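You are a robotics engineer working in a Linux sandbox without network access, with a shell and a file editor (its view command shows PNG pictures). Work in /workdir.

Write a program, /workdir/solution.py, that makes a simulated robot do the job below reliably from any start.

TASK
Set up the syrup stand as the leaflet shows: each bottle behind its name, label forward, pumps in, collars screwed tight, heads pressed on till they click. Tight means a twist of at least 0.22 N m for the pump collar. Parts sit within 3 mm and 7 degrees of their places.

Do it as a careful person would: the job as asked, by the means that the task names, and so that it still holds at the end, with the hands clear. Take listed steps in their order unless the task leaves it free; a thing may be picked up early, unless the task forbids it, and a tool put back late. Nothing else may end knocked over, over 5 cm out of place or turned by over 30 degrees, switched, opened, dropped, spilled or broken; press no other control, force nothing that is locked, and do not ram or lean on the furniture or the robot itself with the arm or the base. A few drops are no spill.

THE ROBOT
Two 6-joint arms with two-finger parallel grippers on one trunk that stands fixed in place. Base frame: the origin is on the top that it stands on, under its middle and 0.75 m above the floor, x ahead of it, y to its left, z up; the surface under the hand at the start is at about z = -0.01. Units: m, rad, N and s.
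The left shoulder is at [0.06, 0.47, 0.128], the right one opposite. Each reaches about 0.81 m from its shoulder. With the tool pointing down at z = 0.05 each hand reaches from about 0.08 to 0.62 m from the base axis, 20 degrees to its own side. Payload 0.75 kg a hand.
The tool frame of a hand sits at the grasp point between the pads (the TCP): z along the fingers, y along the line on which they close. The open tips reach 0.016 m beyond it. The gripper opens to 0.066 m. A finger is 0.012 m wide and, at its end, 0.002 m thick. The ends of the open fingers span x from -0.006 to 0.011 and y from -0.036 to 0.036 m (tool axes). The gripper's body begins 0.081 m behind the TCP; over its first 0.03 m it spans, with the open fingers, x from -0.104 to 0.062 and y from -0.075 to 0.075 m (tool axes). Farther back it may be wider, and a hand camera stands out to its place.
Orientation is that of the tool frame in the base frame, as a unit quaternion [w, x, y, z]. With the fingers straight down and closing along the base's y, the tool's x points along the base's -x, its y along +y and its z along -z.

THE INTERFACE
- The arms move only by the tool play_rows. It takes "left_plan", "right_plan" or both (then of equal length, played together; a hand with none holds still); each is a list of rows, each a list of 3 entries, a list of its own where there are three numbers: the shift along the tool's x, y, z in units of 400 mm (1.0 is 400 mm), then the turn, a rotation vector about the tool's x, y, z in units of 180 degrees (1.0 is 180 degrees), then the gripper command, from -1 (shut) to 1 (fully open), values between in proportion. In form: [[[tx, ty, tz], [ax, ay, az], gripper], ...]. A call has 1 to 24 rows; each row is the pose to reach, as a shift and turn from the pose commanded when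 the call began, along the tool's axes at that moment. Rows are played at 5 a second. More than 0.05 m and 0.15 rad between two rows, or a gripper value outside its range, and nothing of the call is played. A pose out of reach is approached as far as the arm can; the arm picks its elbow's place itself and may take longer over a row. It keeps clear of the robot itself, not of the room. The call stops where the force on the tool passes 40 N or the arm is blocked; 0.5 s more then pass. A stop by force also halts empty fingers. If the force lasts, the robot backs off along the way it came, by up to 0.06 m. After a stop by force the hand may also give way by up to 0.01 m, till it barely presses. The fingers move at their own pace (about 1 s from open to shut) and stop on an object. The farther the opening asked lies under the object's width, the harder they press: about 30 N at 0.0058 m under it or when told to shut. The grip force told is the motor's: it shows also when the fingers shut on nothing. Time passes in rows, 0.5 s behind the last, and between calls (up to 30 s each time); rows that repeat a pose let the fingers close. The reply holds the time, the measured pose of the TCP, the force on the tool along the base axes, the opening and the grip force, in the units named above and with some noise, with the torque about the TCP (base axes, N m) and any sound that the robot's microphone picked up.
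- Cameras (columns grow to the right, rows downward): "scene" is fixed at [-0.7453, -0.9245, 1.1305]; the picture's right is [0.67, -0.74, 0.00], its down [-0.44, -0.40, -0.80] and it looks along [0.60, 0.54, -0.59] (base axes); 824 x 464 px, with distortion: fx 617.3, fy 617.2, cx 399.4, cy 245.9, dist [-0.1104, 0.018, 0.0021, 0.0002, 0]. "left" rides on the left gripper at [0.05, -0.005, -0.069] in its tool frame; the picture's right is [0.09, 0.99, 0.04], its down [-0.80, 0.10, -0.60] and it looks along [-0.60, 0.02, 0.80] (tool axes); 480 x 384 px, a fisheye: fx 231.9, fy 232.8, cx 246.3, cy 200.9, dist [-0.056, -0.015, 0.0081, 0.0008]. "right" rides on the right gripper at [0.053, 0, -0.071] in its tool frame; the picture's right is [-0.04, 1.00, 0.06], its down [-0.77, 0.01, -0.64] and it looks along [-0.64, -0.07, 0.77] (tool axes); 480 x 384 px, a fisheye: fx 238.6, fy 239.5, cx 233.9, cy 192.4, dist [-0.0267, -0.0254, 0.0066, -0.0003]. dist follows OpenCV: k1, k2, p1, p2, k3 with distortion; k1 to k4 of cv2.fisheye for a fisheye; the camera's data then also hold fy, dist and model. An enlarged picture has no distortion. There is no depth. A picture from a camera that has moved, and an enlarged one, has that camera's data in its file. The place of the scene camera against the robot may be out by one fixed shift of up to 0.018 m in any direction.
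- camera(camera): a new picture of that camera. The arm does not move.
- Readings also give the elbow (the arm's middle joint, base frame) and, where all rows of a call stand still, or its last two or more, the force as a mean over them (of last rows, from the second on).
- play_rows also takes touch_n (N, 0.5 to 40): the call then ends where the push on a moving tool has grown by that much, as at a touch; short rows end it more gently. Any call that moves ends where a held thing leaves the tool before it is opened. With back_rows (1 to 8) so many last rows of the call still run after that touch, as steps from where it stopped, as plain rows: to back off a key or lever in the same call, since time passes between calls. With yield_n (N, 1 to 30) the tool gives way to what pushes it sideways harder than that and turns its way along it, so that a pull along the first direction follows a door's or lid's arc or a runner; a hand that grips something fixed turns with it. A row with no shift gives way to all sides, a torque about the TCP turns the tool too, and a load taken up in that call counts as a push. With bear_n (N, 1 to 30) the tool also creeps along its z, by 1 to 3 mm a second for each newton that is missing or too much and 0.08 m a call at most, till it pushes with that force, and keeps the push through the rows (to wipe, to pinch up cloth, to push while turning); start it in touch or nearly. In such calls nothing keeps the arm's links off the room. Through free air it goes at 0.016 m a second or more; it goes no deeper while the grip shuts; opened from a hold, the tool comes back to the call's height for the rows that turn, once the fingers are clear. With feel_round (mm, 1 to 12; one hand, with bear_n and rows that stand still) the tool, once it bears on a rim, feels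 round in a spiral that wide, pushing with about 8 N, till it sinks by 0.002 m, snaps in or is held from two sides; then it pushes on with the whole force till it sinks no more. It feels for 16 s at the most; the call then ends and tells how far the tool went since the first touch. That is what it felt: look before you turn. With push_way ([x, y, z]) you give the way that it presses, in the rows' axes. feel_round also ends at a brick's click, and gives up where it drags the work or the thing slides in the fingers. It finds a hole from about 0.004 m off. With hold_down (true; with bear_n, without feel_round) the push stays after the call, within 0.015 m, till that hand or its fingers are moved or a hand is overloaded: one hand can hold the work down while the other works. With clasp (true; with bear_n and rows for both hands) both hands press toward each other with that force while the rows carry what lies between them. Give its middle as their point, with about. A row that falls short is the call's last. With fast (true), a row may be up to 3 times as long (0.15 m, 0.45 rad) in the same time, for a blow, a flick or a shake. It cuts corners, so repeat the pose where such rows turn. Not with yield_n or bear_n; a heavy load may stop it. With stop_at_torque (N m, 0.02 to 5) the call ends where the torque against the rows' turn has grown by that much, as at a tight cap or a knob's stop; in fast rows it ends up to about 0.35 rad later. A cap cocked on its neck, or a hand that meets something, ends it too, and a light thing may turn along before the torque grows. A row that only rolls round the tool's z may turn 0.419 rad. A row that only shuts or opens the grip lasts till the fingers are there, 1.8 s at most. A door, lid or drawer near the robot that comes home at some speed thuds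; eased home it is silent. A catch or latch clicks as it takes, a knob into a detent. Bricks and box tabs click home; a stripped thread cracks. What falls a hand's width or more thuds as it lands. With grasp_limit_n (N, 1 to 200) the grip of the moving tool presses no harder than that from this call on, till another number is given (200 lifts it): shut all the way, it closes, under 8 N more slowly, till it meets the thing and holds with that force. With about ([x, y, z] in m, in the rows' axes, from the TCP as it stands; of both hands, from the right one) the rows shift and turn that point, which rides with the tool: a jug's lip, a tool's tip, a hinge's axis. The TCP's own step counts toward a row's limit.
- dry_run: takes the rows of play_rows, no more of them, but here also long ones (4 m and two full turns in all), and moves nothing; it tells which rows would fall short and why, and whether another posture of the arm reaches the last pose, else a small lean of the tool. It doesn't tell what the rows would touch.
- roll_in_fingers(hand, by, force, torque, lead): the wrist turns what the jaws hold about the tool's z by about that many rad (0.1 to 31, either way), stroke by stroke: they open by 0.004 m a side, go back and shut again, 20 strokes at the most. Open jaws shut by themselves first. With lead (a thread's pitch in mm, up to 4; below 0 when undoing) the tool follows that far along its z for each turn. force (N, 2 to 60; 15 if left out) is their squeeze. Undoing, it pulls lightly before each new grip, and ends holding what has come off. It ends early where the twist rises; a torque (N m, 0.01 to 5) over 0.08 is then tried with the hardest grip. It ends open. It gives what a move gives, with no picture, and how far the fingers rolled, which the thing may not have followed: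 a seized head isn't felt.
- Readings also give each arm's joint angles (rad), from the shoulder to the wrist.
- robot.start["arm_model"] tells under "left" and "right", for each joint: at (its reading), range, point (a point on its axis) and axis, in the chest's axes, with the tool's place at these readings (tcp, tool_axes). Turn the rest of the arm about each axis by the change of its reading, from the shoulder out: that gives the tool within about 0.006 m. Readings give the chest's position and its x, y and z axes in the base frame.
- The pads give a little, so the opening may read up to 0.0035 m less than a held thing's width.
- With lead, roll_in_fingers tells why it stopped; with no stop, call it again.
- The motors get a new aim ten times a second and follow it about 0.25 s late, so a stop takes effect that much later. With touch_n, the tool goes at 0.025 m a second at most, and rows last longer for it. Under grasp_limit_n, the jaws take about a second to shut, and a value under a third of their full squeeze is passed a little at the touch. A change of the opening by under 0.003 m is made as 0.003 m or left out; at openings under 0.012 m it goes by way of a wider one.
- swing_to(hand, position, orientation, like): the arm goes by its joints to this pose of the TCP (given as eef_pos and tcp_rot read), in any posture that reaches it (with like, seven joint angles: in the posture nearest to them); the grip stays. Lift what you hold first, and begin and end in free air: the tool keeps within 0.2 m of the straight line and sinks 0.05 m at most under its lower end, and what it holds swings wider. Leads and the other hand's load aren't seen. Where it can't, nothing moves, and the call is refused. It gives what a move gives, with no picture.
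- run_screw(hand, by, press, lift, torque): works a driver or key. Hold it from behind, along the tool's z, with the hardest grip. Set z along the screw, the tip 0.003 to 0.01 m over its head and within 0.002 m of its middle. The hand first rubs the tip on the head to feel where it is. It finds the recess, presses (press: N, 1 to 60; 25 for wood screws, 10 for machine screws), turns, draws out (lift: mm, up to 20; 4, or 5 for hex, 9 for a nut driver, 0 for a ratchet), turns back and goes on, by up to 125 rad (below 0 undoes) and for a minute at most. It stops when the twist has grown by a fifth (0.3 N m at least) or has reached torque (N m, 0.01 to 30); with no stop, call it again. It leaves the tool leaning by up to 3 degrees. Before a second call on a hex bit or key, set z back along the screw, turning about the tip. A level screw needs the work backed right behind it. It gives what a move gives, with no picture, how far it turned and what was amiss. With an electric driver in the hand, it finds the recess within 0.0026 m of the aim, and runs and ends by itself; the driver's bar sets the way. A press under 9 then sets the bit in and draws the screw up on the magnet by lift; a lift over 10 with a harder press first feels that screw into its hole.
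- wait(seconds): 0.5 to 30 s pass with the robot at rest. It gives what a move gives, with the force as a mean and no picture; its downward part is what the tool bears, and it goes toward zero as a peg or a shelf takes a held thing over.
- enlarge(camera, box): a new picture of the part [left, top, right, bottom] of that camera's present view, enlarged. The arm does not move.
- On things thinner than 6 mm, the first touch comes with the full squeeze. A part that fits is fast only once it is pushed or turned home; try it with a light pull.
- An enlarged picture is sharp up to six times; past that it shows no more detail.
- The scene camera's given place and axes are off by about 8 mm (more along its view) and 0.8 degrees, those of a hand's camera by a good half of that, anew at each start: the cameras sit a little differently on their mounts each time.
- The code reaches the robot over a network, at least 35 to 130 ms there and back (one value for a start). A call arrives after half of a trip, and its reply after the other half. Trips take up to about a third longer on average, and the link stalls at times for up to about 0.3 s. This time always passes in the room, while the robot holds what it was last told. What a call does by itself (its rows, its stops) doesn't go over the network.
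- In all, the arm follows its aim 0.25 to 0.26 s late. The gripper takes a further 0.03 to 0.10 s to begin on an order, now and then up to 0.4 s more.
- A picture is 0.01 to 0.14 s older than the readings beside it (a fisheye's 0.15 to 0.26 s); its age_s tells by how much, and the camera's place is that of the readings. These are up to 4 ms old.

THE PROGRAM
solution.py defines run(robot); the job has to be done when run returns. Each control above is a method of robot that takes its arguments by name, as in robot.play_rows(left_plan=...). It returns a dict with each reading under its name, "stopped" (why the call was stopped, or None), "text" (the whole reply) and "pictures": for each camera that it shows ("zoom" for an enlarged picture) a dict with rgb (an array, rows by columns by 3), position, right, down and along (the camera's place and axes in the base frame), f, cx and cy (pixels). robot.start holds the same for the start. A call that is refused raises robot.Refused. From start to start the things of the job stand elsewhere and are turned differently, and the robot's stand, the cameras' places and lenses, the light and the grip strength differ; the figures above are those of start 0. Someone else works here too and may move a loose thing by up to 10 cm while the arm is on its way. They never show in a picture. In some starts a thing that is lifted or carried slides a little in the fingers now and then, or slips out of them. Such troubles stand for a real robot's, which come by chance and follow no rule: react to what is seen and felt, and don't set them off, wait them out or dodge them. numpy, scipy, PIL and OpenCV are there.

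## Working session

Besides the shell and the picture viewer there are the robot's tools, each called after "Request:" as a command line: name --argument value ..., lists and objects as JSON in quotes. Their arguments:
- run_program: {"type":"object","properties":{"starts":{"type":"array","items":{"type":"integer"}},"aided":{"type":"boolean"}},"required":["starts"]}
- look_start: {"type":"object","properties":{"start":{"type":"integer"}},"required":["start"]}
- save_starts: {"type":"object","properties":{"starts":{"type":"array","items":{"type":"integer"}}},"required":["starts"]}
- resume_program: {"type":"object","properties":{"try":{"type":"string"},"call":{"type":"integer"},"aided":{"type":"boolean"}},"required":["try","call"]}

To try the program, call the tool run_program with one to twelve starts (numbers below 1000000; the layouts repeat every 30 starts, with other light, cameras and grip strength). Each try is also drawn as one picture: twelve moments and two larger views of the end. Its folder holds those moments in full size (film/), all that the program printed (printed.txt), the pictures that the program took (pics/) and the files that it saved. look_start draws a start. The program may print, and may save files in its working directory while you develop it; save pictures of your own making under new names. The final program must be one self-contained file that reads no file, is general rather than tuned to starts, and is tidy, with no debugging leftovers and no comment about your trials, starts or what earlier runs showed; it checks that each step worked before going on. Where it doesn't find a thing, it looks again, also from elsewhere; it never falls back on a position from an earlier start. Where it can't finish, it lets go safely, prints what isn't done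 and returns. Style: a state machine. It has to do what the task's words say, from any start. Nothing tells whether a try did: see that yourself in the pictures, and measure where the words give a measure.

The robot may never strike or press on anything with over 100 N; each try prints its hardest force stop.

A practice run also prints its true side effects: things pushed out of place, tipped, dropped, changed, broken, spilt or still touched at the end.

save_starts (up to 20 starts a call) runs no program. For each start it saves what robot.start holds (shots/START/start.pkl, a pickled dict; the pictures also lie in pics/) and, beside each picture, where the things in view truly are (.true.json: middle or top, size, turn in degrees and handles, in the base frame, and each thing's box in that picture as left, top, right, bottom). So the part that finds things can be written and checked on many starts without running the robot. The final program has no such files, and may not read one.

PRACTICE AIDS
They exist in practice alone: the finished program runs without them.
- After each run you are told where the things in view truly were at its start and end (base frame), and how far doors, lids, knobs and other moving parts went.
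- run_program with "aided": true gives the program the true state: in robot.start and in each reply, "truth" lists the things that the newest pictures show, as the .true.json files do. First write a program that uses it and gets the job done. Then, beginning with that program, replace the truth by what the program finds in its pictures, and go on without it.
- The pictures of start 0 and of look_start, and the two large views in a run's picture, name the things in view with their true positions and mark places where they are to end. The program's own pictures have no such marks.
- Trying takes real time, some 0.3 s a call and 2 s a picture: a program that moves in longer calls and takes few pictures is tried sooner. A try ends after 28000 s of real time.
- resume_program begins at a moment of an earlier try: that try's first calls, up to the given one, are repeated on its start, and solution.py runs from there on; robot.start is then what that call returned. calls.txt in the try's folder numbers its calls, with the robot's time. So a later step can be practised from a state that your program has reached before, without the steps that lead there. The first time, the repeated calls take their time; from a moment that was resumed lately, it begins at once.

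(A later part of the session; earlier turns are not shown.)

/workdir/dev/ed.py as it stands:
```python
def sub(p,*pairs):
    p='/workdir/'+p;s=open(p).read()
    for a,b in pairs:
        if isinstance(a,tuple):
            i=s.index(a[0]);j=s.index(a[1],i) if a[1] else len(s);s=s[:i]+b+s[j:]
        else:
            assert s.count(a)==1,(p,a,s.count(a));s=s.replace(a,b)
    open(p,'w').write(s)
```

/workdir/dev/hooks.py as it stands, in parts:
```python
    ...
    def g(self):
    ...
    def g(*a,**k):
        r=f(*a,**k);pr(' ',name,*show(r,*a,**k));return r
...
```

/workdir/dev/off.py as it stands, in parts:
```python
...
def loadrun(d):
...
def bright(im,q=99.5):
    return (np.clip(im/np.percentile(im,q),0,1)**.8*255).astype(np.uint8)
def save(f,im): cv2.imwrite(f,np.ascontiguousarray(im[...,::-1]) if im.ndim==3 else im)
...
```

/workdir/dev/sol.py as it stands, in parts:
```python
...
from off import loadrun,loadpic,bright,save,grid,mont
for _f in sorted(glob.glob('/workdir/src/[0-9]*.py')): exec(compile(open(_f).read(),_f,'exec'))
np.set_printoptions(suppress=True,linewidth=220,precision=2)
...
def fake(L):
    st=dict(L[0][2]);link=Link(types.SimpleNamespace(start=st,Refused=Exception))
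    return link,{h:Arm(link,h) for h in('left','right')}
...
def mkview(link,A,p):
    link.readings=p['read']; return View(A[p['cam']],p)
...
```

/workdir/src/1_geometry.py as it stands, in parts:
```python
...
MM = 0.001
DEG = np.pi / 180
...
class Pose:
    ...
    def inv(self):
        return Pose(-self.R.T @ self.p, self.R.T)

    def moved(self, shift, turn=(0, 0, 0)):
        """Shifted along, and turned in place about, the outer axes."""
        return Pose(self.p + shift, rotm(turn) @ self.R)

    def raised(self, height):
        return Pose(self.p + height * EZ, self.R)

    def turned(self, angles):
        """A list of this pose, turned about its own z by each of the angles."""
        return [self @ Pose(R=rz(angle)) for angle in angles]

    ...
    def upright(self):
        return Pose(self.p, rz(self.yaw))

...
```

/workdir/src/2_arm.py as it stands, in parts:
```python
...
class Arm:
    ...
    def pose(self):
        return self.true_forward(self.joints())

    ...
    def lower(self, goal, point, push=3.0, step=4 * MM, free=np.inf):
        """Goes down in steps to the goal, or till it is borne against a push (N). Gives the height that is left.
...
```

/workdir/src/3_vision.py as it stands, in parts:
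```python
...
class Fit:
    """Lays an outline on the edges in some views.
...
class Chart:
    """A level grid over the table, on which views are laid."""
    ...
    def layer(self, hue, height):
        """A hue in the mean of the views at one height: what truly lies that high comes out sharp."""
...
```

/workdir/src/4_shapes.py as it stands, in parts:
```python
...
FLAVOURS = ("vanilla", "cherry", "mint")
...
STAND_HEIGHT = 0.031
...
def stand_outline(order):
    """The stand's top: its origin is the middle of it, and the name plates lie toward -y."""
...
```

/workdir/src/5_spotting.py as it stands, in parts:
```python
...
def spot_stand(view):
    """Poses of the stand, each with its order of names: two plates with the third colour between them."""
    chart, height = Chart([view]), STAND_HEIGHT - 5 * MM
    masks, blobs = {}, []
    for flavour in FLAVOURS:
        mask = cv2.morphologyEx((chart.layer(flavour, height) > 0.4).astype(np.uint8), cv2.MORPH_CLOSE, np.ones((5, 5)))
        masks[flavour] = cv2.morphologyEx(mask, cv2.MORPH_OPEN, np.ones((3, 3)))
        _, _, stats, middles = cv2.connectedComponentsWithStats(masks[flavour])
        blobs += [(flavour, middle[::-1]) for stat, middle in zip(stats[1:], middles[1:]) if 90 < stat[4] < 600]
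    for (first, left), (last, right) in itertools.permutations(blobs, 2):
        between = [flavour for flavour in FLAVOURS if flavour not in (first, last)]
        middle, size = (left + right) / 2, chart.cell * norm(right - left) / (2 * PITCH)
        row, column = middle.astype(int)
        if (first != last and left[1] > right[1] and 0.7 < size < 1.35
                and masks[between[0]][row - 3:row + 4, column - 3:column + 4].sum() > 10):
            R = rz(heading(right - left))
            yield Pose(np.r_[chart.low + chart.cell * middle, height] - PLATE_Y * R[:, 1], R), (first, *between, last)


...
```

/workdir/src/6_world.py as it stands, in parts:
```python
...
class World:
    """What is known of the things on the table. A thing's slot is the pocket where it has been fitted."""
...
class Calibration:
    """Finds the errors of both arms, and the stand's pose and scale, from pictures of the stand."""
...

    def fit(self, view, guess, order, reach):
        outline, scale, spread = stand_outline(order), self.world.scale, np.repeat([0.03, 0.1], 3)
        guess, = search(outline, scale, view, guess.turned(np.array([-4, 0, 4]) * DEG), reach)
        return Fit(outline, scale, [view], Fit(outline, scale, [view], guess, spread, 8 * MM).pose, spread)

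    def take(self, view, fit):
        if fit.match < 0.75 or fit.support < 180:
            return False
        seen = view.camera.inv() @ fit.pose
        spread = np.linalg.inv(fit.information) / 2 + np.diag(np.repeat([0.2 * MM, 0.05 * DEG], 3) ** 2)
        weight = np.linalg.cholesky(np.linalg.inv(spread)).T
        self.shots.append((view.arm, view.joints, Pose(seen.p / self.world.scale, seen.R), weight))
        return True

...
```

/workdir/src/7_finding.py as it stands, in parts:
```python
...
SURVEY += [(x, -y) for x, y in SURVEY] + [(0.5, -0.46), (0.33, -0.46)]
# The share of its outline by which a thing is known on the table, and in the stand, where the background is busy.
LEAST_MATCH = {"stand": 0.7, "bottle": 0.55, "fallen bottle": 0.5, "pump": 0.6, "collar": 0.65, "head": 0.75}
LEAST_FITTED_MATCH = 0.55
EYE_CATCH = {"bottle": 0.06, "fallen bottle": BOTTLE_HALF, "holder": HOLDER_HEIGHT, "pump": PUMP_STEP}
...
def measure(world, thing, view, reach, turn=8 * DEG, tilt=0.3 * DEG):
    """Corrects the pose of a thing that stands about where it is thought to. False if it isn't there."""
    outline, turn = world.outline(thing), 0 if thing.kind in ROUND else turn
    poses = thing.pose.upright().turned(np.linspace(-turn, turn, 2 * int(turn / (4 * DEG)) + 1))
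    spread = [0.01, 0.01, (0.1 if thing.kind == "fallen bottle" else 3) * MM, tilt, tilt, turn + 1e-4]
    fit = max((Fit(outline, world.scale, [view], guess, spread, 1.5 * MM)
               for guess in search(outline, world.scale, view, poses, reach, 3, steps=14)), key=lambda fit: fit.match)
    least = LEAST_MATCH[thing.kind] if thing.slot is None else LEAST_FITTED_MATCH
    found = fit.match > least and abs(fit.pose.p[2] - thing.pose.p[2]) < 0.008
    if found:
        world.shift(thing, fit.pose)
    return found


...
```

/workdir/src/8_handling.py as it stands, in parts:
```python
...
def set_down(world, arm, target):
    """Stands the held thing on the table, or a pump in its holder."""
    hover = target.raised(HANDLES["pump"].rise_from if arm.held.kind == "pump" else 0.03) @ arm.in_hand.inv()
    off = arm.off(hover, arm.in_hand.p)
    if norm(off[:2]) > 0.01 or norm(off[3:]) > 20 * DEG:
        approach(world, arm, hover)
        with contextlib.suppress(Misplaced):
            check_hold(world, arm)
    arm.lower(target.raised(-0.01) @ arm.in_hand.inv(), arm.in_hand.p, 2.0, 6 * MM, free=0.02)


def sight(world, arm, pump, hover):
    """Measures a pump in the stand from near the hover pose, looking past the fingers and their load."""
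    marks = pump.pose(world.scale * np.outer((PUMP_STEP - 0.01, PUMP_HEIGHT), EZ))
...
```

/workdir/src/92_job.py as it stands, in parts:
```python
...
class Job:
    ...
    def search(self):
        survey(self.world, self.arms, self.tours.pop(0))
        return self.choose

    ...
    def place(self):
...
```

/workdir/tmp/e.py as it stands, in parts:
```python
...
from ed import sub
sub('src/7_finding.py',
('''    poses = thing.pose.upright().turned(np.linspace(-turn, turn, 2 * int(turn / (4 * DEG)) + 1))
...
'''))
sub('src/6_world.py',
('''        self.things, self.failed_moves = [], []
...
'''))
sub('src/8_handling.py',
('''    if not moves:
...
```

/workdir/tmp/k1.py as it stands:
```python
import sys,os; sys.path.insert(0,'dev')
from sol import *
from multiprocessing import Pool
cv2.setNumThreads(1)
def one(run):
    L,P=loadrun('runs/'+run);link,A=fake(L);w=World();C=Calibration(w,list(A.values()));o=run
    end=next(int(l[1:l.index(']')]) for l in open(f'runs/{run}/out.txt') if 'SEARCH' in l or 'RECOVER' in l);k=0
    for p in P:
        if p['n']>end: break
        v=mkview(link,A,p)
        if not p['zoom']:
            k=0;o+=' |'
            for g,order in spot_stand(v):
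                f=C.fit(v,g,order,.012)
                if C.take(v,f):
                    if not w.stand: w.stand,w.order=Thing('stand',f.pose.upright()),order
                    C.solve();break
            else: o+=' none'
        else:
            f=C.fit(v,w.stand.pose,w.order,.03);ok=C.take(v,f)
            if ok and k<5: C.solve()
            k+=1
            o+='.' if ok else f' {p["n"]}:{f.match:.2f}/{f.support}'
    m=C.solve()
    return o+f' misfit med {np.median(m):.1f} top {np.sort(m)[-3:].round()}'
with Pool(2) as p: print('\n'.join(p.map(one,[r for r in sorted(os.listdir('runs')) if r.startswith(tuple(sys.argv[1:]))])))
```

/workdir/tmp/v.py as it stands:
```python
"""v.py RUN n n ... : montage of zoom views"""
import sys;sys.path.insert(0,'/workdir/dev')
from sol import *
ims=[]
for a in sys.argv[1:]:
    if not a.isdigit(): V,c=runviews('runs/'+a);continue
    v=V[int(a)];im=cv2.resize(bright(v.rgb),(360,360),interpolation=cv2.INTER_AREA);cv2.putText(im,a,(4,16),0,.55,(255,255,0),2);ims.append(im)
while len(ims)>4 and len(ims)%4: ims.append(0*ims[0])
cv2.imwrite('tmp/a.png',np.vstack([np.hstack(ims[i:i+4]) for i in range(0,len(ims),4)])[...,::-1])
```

View /workdir/tmp/a.png

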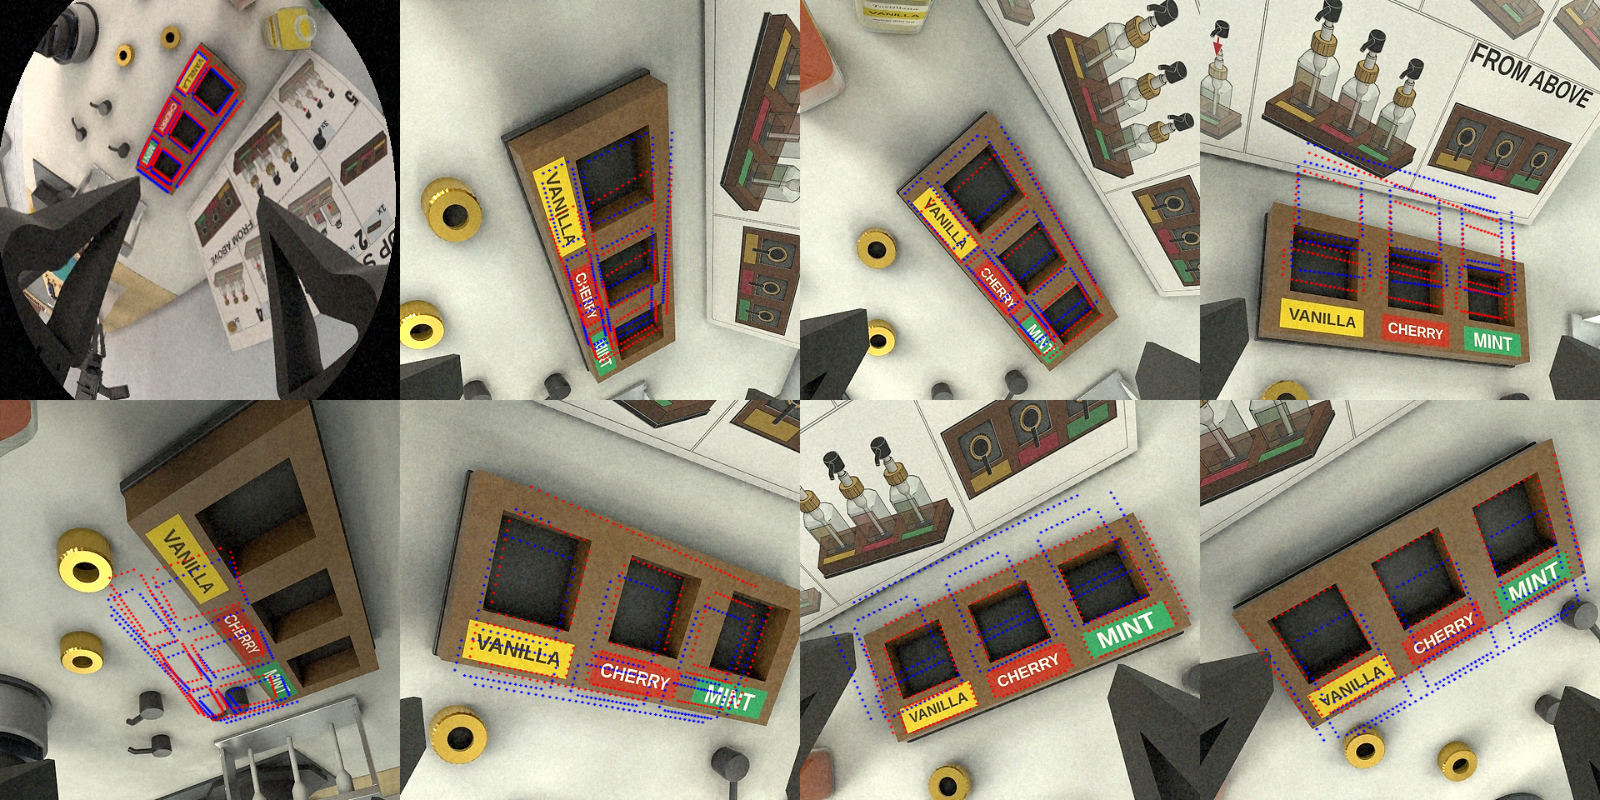

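```bash
cd /workdir && python3 - <<'EOF'
import sys; sys.path.insert(0,'dev')
from ed import sub
sub('src/6_world.py',(('    def fit(self, view, guess, order, reach):','    def take(self'),'''    def fit(self, view, guess, order, reach):
        """The best fit of the stand near a guess, or nearer to or farther from the camera."""
        outline, scale, spread, fits = stand_outline(order), self.world.scale, np.repeat([0.03, 0.1], 3), []
        for nearer in (0, 0.04, -0.04, 0.08):
            poses = guess.moved(nearer * (view.camera.p - guess.p)).turned(np.array([-4, 0, 4]) * DEG)
            rough = Fit(outline, scale, [view], *search(outline, scale, view, poses, reach), spread, 8 * MM)
            fits.append(Fit(outline, scale, [view], rough.pose, spread))
            if fits[-1].match > 0.93:
                break
        return max(fits, key=lambda fit: fit.match)

'''),('if fit.match < 0.75 or fit.support < 180','if fit.match < 0.8 or fit.support < 180'))
sub('src/7_finding.py',
('# The share of its outline by which a thing is known on the table, and in the stand, where the background is busy.','# The share of its outline by which a thing is first known, and by which a part is known again in its place.'),
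('LEAST_FITTED_MATCH = 0.55','LEAST_MATCH_AGAIN = 0.55'),
(('    fit = max((Fit(outline, world.scale, [view], guess, spread, 1.5','    found = fit.match'),'''    guesses = [thing.pose.upright()] + search(outline, world.scale, view, poses, reach, 3, steps=14)
    fit = max((Fit(outline, world.scale, [view], guess, spread, 1.5 * MM) for guess in guesses), key=lambda fit: fit.match)
    least = LEAST_MATCH_AGAIN if thing in world.things and thing is not world.stand else LEAST_MATCH[thing.kind]
'''))
EOF
sed -i "s|                    C.solve();break|                    C.solve();o+=f'{f.match:.2f} t{f.pose.tilt/DEG:.0f}';break|" tmp/k1.py; python3 tmp/k1.py 033 035 036
```

```text
033_start44 |1.00 t3............ |0.95 t4............ misfit med 2.7 top [5. 5. 7.]
033_start45 |0.96 t1............ | none | none |0.96 t3............ misfit med 2.1 top [4. 4. 5.]
033_start46 |0.99 t5............ |1.00 t3............ misfit med 3.1 top [ 8.  8. 12.]
033_start47 |1.00 t2............ |1.00 t3............ misfit med 2.2 top [5. 6. 6.]
033_start48 |1.00 t2............ |0.95 t2............ misfit med 1.8 top [5. 5. 7.]
033_start49 |1.00 t3............ |1.00 t1............ misfit med 2.6 top [4. 5. 5.]
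033_start50 |0.90 t1............ |0.89 t4............ misfit med 3.1 top [ 6.  7. 12.]
033_start51 |0.90 t3............ |0.89 t3............ misfit med 2.4 top [5. 6. 9.]
033_start52 |1.00 t6............ |0.95 t3............ misfit med 3.3 top [5. 7. 7.]
033_start53 |0.99 t1............ |0.97 t4............ misfit med 3.1 top [4. 5. 5.]
033_start54 |1.00 t6............ |1.00 t2............ misfit med 2.4 top [8. 8. 9.]
033_start55 |0.98 t1............ |1.00 t2............ misfit med 2.3 top [5. 5. 7.]
035_start56 |0.99 t1............ |0.99 t3............ misfit med 2.4 top [6. 6. 7.]
035_start57 |1.00 t1............ |1.00 t1............ misfit med 2.2 top [5. 6. 7.]
035_start58 |1.00 t4............ |1.00 t3............ misfit med 2.0 top [ 6.  6. 11.]
035_start59 |0.99 t5............ |0.99 t2............ misfit med 3.0 top [5. 6. 6.]
035_start60 |0.98 t3............ |1.00 t3............ misfit med 1.9 top [4. 5. 6.]
035_start61 |1.00 t2............ |0.99 t2............ misfit med 2.3 top [ 6.  7. 11.]
035_start62 |0.97 t2............ |0.99 t2............ misfit med 3.0 top [ 5.  7. 12.]
035_start63 |0.99 t1............ |1.00 t3............ misfit med 2.7 top [ 5.  8. 13.]
035_start65 |0.99 t3............ |0.95 t2............ misfit med 2.6 top [6. 8. 9.]
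035_start67 |0.96 t2............ |0.94 t4............ misfit med 2.4 top [5. 6. 7.]
035_start68 |1.00 t3............ |0.99 t1............ misfit med 2.9 top [5. 8. 9.]
035_start71 |1.00 t7............ |1.00 t2............ misfit med 2.9 top [5. 6. 8.]
036_start100 |1.00 t3............ |0.99 t1............ misfit med 2.5 top [5. 6. 7.]
036_start102 |1.00 t3............ |0.95 t8............ misfit med 2.7 top [6. 7. 8.]
036_start103 |1.00 t3............ |0.99 t2............ misfit med 2.8 top [6. 6. 7.]
036_start104 |1.00 t3............ |1.00 t4............ misfit med 3.1 top [ 6.  6. 13.]
036_start106 |1.00 t5............ |1.00 t3............ misfit med 3.1 top [6. 6. 8.]
036_start80 |0.90 t1............ |0.98 t3............ misfit med 2.9 top [5. 5. 5.]
036_start83 |0.91 t1............ |0.93 t4............ misfit med 3.0 top [4. 4. 5.]
036_start85 |0.98 t0............ |0.98 t2............ misfit med 2.8 top [5. 6. 6.]
036_start94 |1.00 t3............ |0.99 t2............ misfit med 2.3 top [ 7.  7. 11.]
036_start95 |1.00 t4............ |0.99 t1............ misfit med 2.7 top [ 6.  7. 10.]
036_start96 |0.96 t2............ |1.00 t1............ misfit med 2.4 top [ 6.  7. 10.]
036_start99 |1.00 t1............ |0.99 t5............ misfit med 2.9 top [6. 6. 7.]
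```

```bash
cd /workdir && grep -n "LEAST_MATCH_AGAIN\|for nearer" src/* && cat > tmp/k3.py <<'EOF'
import sys,os; sys.path.insert(0,'dev')
from sol import *
run='033_start45'
L,P=loadrun('runs/'+run);link,A=fake(L);w=World();C=Calibration(w,list(A.values()));ims=[]
for p in [p for p in P[:20] if not p['zoom']]:
    v=mkview(link,A,p);print(p['n'],[(g.p,round(C.fit(v,g,o,.012).match,2),C.fit(v,g,o,.012).support) for g,o in spot_stand(v)])
    im=bright(v.rgb);im[v.free==0]//=2;ims.append(im)
save('tmp/a.png',np.vstack([np.hstack(ims[:2]),np.hstack(ims[2:4])]))
EOF
python3 tmp/k3.py
```

```text
src/6_world.py:307:        for nearer in (0, 0.04, -0.04, 0.08):
src/7_finding.py:8:LEAST_MATCH_AGAIN = 0.55
src/7_finding.py:20:    least = LEAST_MATCH_AGAIN if thing in world.things and thing is not world.stand else LEAST_MATCH[thing.kind]
6 [(array([0.39, 0.04, 0.03]), np.float64(0.96), 300), (array([0.39, 0.11, 0.03]), np.float64(0.71), 187)]
39 []
41 []
43 [(array([0.41, 0.03, 0.03]), np.float64(0.96), 265)]
```

View /workdir/tmp/a.png

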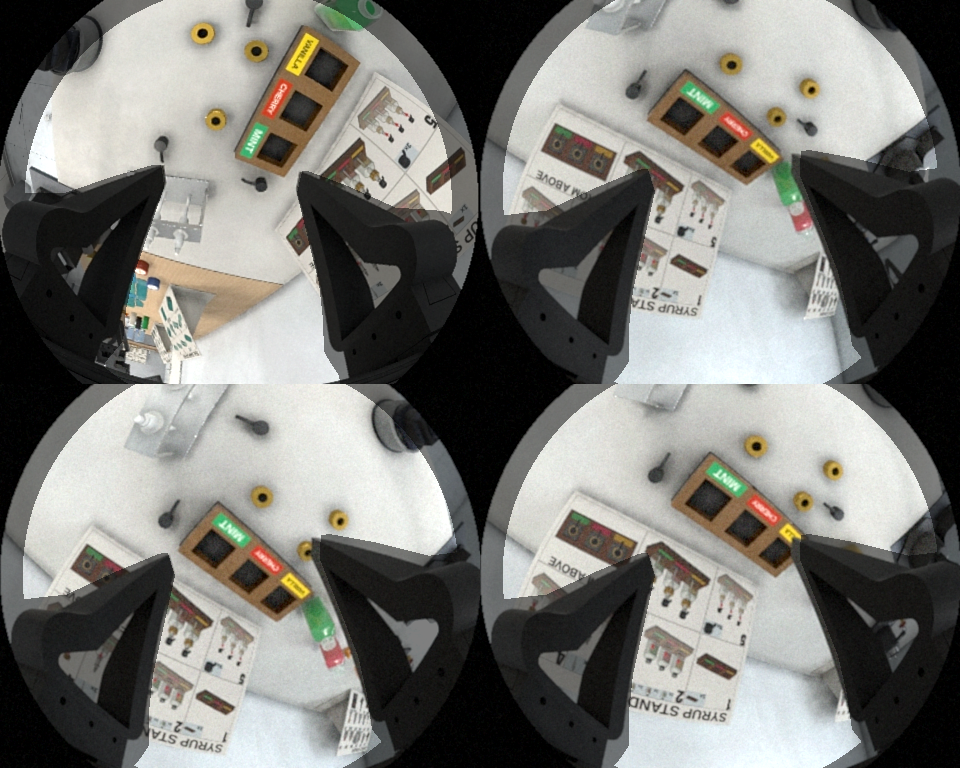

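```bash
cd /workdir && cat > tmp/k4.py <<'EOF'
import sys,os; sys.path.insert(0,'dev')
from sol import *
run='033_start45'
L,P=loadrun('runs/'+run);link,A=fake(L);ims=[]
for p in [p for p in P[:20] if not p['zoom']]:
    v=mkview(link,A,p);ch=Chart([v]);h=STAND_HEIGHT-5*MM
    for t in(.4,.7,.9):
        o=[]
        for f in FLAVOURS:
            m=cv2.morphologyEx(cv2.morphologyEx((ch.layer(f,h)>t).astype(np.uint8),cv2.MORPH_CLOSE,np.ones((5,5))),cv2.MORPH_OPEN,np.ones((3,3)))
            _,_,s,c=cv2.connectedComponentsWithStats(m);o.append([(int(a[4]),(ch.low+ch.cell*b[::-1]).round(2).tolist()) for a,b in zip(s[1:],c[1:]) if a[4]>60 and .33<(ch.low+ch.cell*b[::-1])[0]<.45])
        print(p['n'],t,o)
EOF
python3 tmp/k4.py
```

```text
6 0.4 [[(518, [0.35, 0.11]), (73, [0.4, -0.06]), (245, [0.43, -0.01])], [(372, [0.36, 0.03])], [(229, [0.36, 0.19]), (350, [0.37, -0.04])]]
6 0.7 [[(493, [0.35, 0.11])], [(346, [0.36, 0.03])], [(196, [0.36, 0.2]), (336, [0.37, -0.04])]]
6 0.9 [[(482, [0.35, 0.11])], [(330, [0.36, 0.03])], [(162, [0.37, 0.2]), (324, [0.37, -0.04])]]
39 0.4 [[(614, [0.37, 0.12])], [(420, [0.38, 0.04]), (1098, [0.41, 0.39])], [(1472, [0.38, 0.23]), (352, [0.38, -0.04])]]
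39 0.7 [[(577, [0.37, 0.12])], [(384, [0.38, 0.04]), (863, [0.41, 0.39])], [(1341, [0.38, 0.23]), (305, [0.38, -0.04])]]
39 0.9 [[(559, [0.37, 0.11])], [(365, [0.38, 0.04]), (723, [0.41, 0.39])], [(1185, [0.38, 0.23]), (284, [0.38, -0.04])]]
41 0.4 [[(617, [0.36, 0.11])], [(408, [0.37, 0.03]), (1046, [0.41, 0.39])], [(1472, [0.37, 0.23]), (344, [0.38, -0.04])]]
41 0.7 [[(555, [0.36, 0.11])], [(372, [0.37, 0.03]), (843, [0.41, 0.39])], [(1291, [0.37, 0.23]), (325, [0.38, -0.04])]]
41 0.9 [[(532, [0.36, 0.11])], [(362, [0.37, 0.03]), (731, [0.41, 0.38])], [(1183, [0.37, 0.23]), (149, [0.38, -0.06]), (75, [0.38, -0.02])]]
43 0.4 [[(305, [0.37, 0.09])], [(392, [0.37, 0.03])], [(340, [0.38, -0.04])]]
43 0.7 [[(289, [0.37, 0.09])], [(376, [0.37, 0.03])], [(298, [0.38, -0.04])]]
43 0.9 [[(286, [0.37, 0.09])], [(361, [0.38, 0.03])], [(159, [0.38, -0.06]), (94, [0.38, -0.02])]]
```

```bash
cd /workdir && python3 - <<'EOF'
import sys; sys.path.insert(0,'dev')
from ed import sub
sub('src/5_spotting.py',('90 < stat[4] < 600','90 < stat[4] < 900'))
sub('src/8_handling.py',('''    arm.lower(target.raised(-0.01) @ arm.in_hand.inv(), arm.in_hand.p, 2.0, 6 * MM, free=0.02)
''','''    arm.lower(target.raised(-0.01) @ arm.in_hand.inv(), arm.in_hand.p, 2.0, 6 * MM, free=0.02)
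    borne = arm.pose() @ arm.in_hand
    arm.held.home = borne.raised(target.p[2] - borne.p[2])
    arm.in_hand = arm.pose().inv() @ arm.held.home
'''))
EOF
grep -h "hold FAILED" runs/03[2-6]_*/out.txt | ./sq 140; for r in runs/03[356]_*; do grep -H "RECOVER" $r/out.txt | sed 's|runs/||;s|/out.txt||'; done | grep -v "head is not where\|collar is not where\|no bottle" | cut -c1-130; python3 tmp/v.py 036_start95 239 242 201 213
```

```text
[447] hold FAILED collar .0329 .5471698113207547 ([.288, .07, .016], -81.0, 0, [.007, .024])
[467] hold FAILED collar .0329 .5 ([.289, .073, .016], -81.0, 0, [.007, .024])
[242] hold FAILED mint bottle .0509 .41 ([.108, .092, .059], -101.0, 1, [.001, .116])
033_start44:[213] RECOVER 213 the left arm was stopped: stopped in row 9 (left hand): the held thing left the tool; the commanded 
033_start44:[640] RECOVER 640 the head is not seen in its place 56 1116.8
033_start44:[794] RECOVER 794 the pump is not where it was 75 1408.3
033_start44:[806] RECOVER 806 the pump is not where it was 76 1432.9
033_start44:[844] RECOVER 844 the pump is not where it was 79 1505.9
033_start44:[854] RECOVER 854 the pump is not where it was 80 1526.7
033_start44:[864] RECOVER 864 the pump is not where it was 81 1547.6
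033_start46:[671] RECOVER 671 the head is not on the pump 64 1145.5
033_start46:[685] RECOVER 685 the head is not on the pump 65 1168.4
033_start46:[699] RECOVER 699 the head is not on the pump 66 1189.5
033_start46:[772] RECOVER 772 the head is not seen in its place 70 1284.2
033_start46:[972] RECOVER 972 no head can be brought to its place 89 1621.8
033_start46:[974] RECOVER 974 no head can be brought to its place 89 1624.4
033_start46:[974] RECOVER 974 no head can be brought to its place 89 1624.4
033_start46:[974] RECOVER 974 no head can be brought to its place 89 1624.4
033_start46:[974] RECOVER 974 no head can be brought to its place 89 1624.4
033_start46:[974] RECOVER 974 no head can be brought to its place 89 1624.4
033_start49:[447] RECOVER 447 the collar can't be made out in the fingers 54 775.6
033_start49:[467] RECOVER 467 the collar can't be made out in the fingers 57 806.4
033_start53:[186] RECOVER 186 the right arm was stopped: stopped in row 7 (right hand): the arm was blocked; the commanded pose is
033_start53:[188] RECOVER 188 the right arm was stopped: stopped in row 7 (right hand): the force on the tool passed its limit at 
033_start53:[190] RECOVER 190 the right arm was stopped: stopped in row 7 (right hand): the force on the tool passed its limit at 
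035_start59:[237] RECOVER 237 the mint bottle has slid in the fingers 31 411.7
035_start68:[274] RECOVER 274 the cherry bottle has slid in the fingers 29 482.7
036_start85:[67] RECOVER 67 the left hand's pictures of the stand don't agree 7 145.6
036_start95:[202] RECOVER 202 the stand is not where it was 29 364.8
036_start95:[254] RECOVER 254 the mint bottle is not where it was 34 456.5
036_start96:[268] RECOVER 268 the stand is not where it was 35 495.5
```

View /workdir/tmp/a.png

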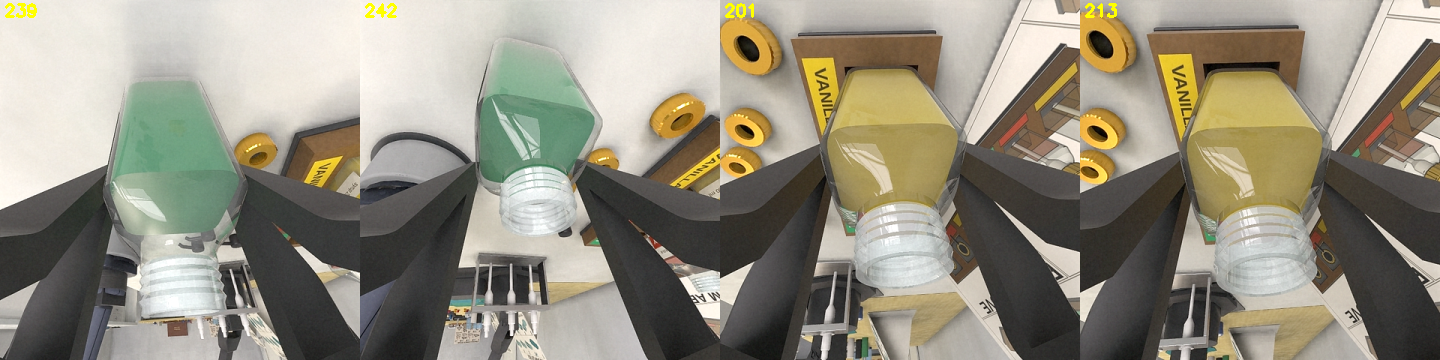

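```bash
cd /workdir && cat > dev/lint.py <<'EOF'
import ast,glob,re,collections,builtins
files=sorted(glob.glob('/workdir/src/[0-9]*.py'));src=''.join(open(f).read() for f in files);tree=ast.parse(src)
words=collections.Counter(re.findall(r'[A-Za-z_]\w*',re.sub(r'#.*|""".*?"""','',src)))
defs=set()
for n in ast.walk(tree):
    if isinstance(n,(ast.FunctionDef,ast.ClassDef)): defs.add(n.name)
    if isinstance(n,ast.Name) and isinstance(n.ctx,ast.Store): defs.add(n.id)
    if isinstance(n,ast.Attribute) and isinstance(n.ctx,ast.Store): defs.add(n.attr)
    if isinstance(n,ast.arg): defs.add(n.arg)
    if isinstance(n,ast.alias): defs.add(n.asname or n.name)
    if isinstance(n,ast.ExceptHandler) and n.name: defs.add(n.name)
loads={n.id for n in ast.walk(tree) if isinstance(n,ast.Name) and isinstance(n.ctx,ast.Load)}
attrs={n.attr for n in ast.walk(tree) if isinstance(n,ast.Attribute) and isinstance(n.ctx,ast.Load)}
print('unused',sorted(d for d in defs if d not in loads|attrs and not d.startswith('_')))
print('undefined',sorted(loads-defs-set(dir(builtins))))
for f in ast.walk(tree):
    if isinstance(f,ast.FunctionDef):
        st={n.id for n in ast.walk(f) if isinstance(n,ast.Name) and isinstance(n.ctx,ast.Store)}|{a.arg for a in f.args.args}
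        u=st-{n.id for n in ast.walk(f) if isinstance(n,ast.Name) and isinstance(n.ctx,ast.Load)}-{'_','self'}
        if u: print(f.name,u)
for f in files:
    for i,l in enumerate(open(f)):
        if len(l)>121: print(f.split('/')[-1],i+1,len(l)-1,l.rstrip())
EOF
python3 dev/lint.py
```

```text
unused []
undefined []
edge_score {'at'}
2_arm.py 47 128     return np.array([0, 0.7 * upper + 0.45 * fore + 0.1 * hand, fore + 0.2 * hand, np.sin(q[4]) * np.sin(q[3]) * fore, hand, 0])
4_shapes.py 24 124 PUMP_PROFILE = np.array([(3.4, 0), (3.4, 60.7), (9.15, 70.6), (9.15, 103), (12.7, 103), (12.7, 105), (7.6, 105), (7.6, 124),
4_shapes.py 195 123     parts = [ring(radius, height, ANY_STEP, int(6 + 2.2 * radius / MM)) for radius, height in PUMP_PROFILE[np.r_[0, 5:14]]]
4_shapes.py 232 121     "bottle": [post(0.0098, 0, 0.09, (0.015, 0.015)), post(0.021, 0.09, 0.099), post(NECK_RADIUS, 0.099, BOTTLE_HEIGHT)],
4_shapes.py 266 122                           for z, x0, x1, y0, y1 in np.linspace(*section, int((section[0][0] - section[1][0]) / 0.007) + 1,
5_spotting.py 57 123         left, spout, right = (chart.along(dark, yaw, (x - 0.0025, x + 0.0025), (-0.035, -0.021)) for x in (-0.01, 0, 0.01))
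5_spotting.py 72 121         sides = [chart.traced(edges, moved_edges(bar[side * bar[:, 1] > 0], Pose(R=rz(yaw)), scale)) for side in (-1, 1)]
6_world.py 86 129             return functools.partial(pump_outline, lowest=COLLAR_SEAT + COLLAR_HEIGHT + THREAD_LENGTH if collared else PUMP_SEAT)
6_world.py 87 124         return {"collar": collar_outline if thing.slot is None else fitted_collar_outline, "head": head_outline}[thing.kind]
6_world.py 145 122         beside = np.hypot(*np.maximum(over[..., :2], 0).T).T + np.minimum(over[..., :2].max(-1), 0) - self.sizes[near, 3:]
6_world.py 214 122     return pose if arm.ease(pose) > 0.03 and Obstacles(world, arm).clearance(pose, hand_points(FULL_GAP)) > 0.03 else None
6_world.py 236 127     view = zoom(arm, thing.pose(points + reach * (unit(points * [1, 1, 0]) - (points[:, 2:] < MM) * (thing is arm.held) * EZ)))
6_world.py 238 125         if other is not thing and other.kind not in ("stand", "holder") and (other.slot is None or other.slot != thing.slot):
6_world.py 240 122                 if thing.kind == "stand" or norm(other.pose(body.mean(0)) - view.camera.p) < norm(middle - view.camera.p):
7_finding.py 19 123     fit = max((Fit(outline, world.scale, [view], guess, spread, 1.5 * MM) for guess in guesses), key=lambda fit: fit.match)
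7_finding.py 30 123     bands = np.array([[(x, -BOTTLE_HALF, z) for x in np.linspace(-0.01, 0.01, 9) for z in np.linspace(low, high, 11)[2:-2]]
7_finding.py 91 122             ends += [view.edge_score(placed_edges(fallen_neck_outline, pose, world.scale, view), np.zeros((1, 3)), 2.5)[0]
7_finding.py 120 127         fresh = (Thing(kind, pose, *flavour) for pose in (spot(chart, world.table, world.scale, *flavour) if missing() else [])
8_handling.py 13 129     "head": Handle(0.013, 2 * HEAD_RADIUS, (60, 75, 90, 105, 120, 240, 255, 270, 285, 300), (10, 20, 0, 30), 0.04, 0.04, 0.0055),
8_handling.py 24 128         self.at_source, self.at_target = ({arm: Obstacles(world, arm, without) for arm in arms} for without in ([thing], mates))
8_handling.py 51 126         for (rank, pitch), arm, azimuth in itertools.product(enumerate(self.handle.pitches), self.arms, self.handle.headings):
8_handling.py 53 121             failures = sum(move.arm is arm and abs(move.hold.tilt - hold.tilt) < DEG for move in self.world.failed_moves)
8_handling.py 68 123         places = np.array(list(itertools.product(np.arange(0.1, 0.36, 0.02), np.arange(-0.24, 0.25, 0.02), [world.table])))
8_handling.py 69 127         room = np.minimum(obstacles.distance(places + 0.01 * EZ), 0.075) - 0.03 * abs(places[:, 1] - world.stand.pose.p[1] / 2)
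8_handling.py 191 135             fits.append(Fit(outline, scale, [view], *search(outline, scale, view, poses, 0.011, 1, axes[::2]), spread, 2 * MM, axes.T))
8_handling.py 245 123     The narrow place meets the thing at a height on it. Rim over its seat it is borne unless it fits; depth lower it is in.
8_handling.py 276 134     if in_sight(arm, arm.pose(), bottle.pose.p) and not measure(world, bottle, close_view(world, arm, bottle, 0.008), 0.008, 4 * DEG):
8_handling.py 341 135                               key=lambda way: min(planner.merit(planner.at_target[way[0]], hold(*way[1:]), 0.015), 0.1) - way[2] / 400)
92_job.py 109 127             if measure(world, part, close_view(world, arm, part, 0.01), 0.008, tilt=(2 if part.kind == "head" else 0.3) * DEG):
92_job.py 179 122         print(f"Not done: {', '.join(undone)}. Last trouble: {self.trouble}." if undone else "The syrup stand is set up.")
```

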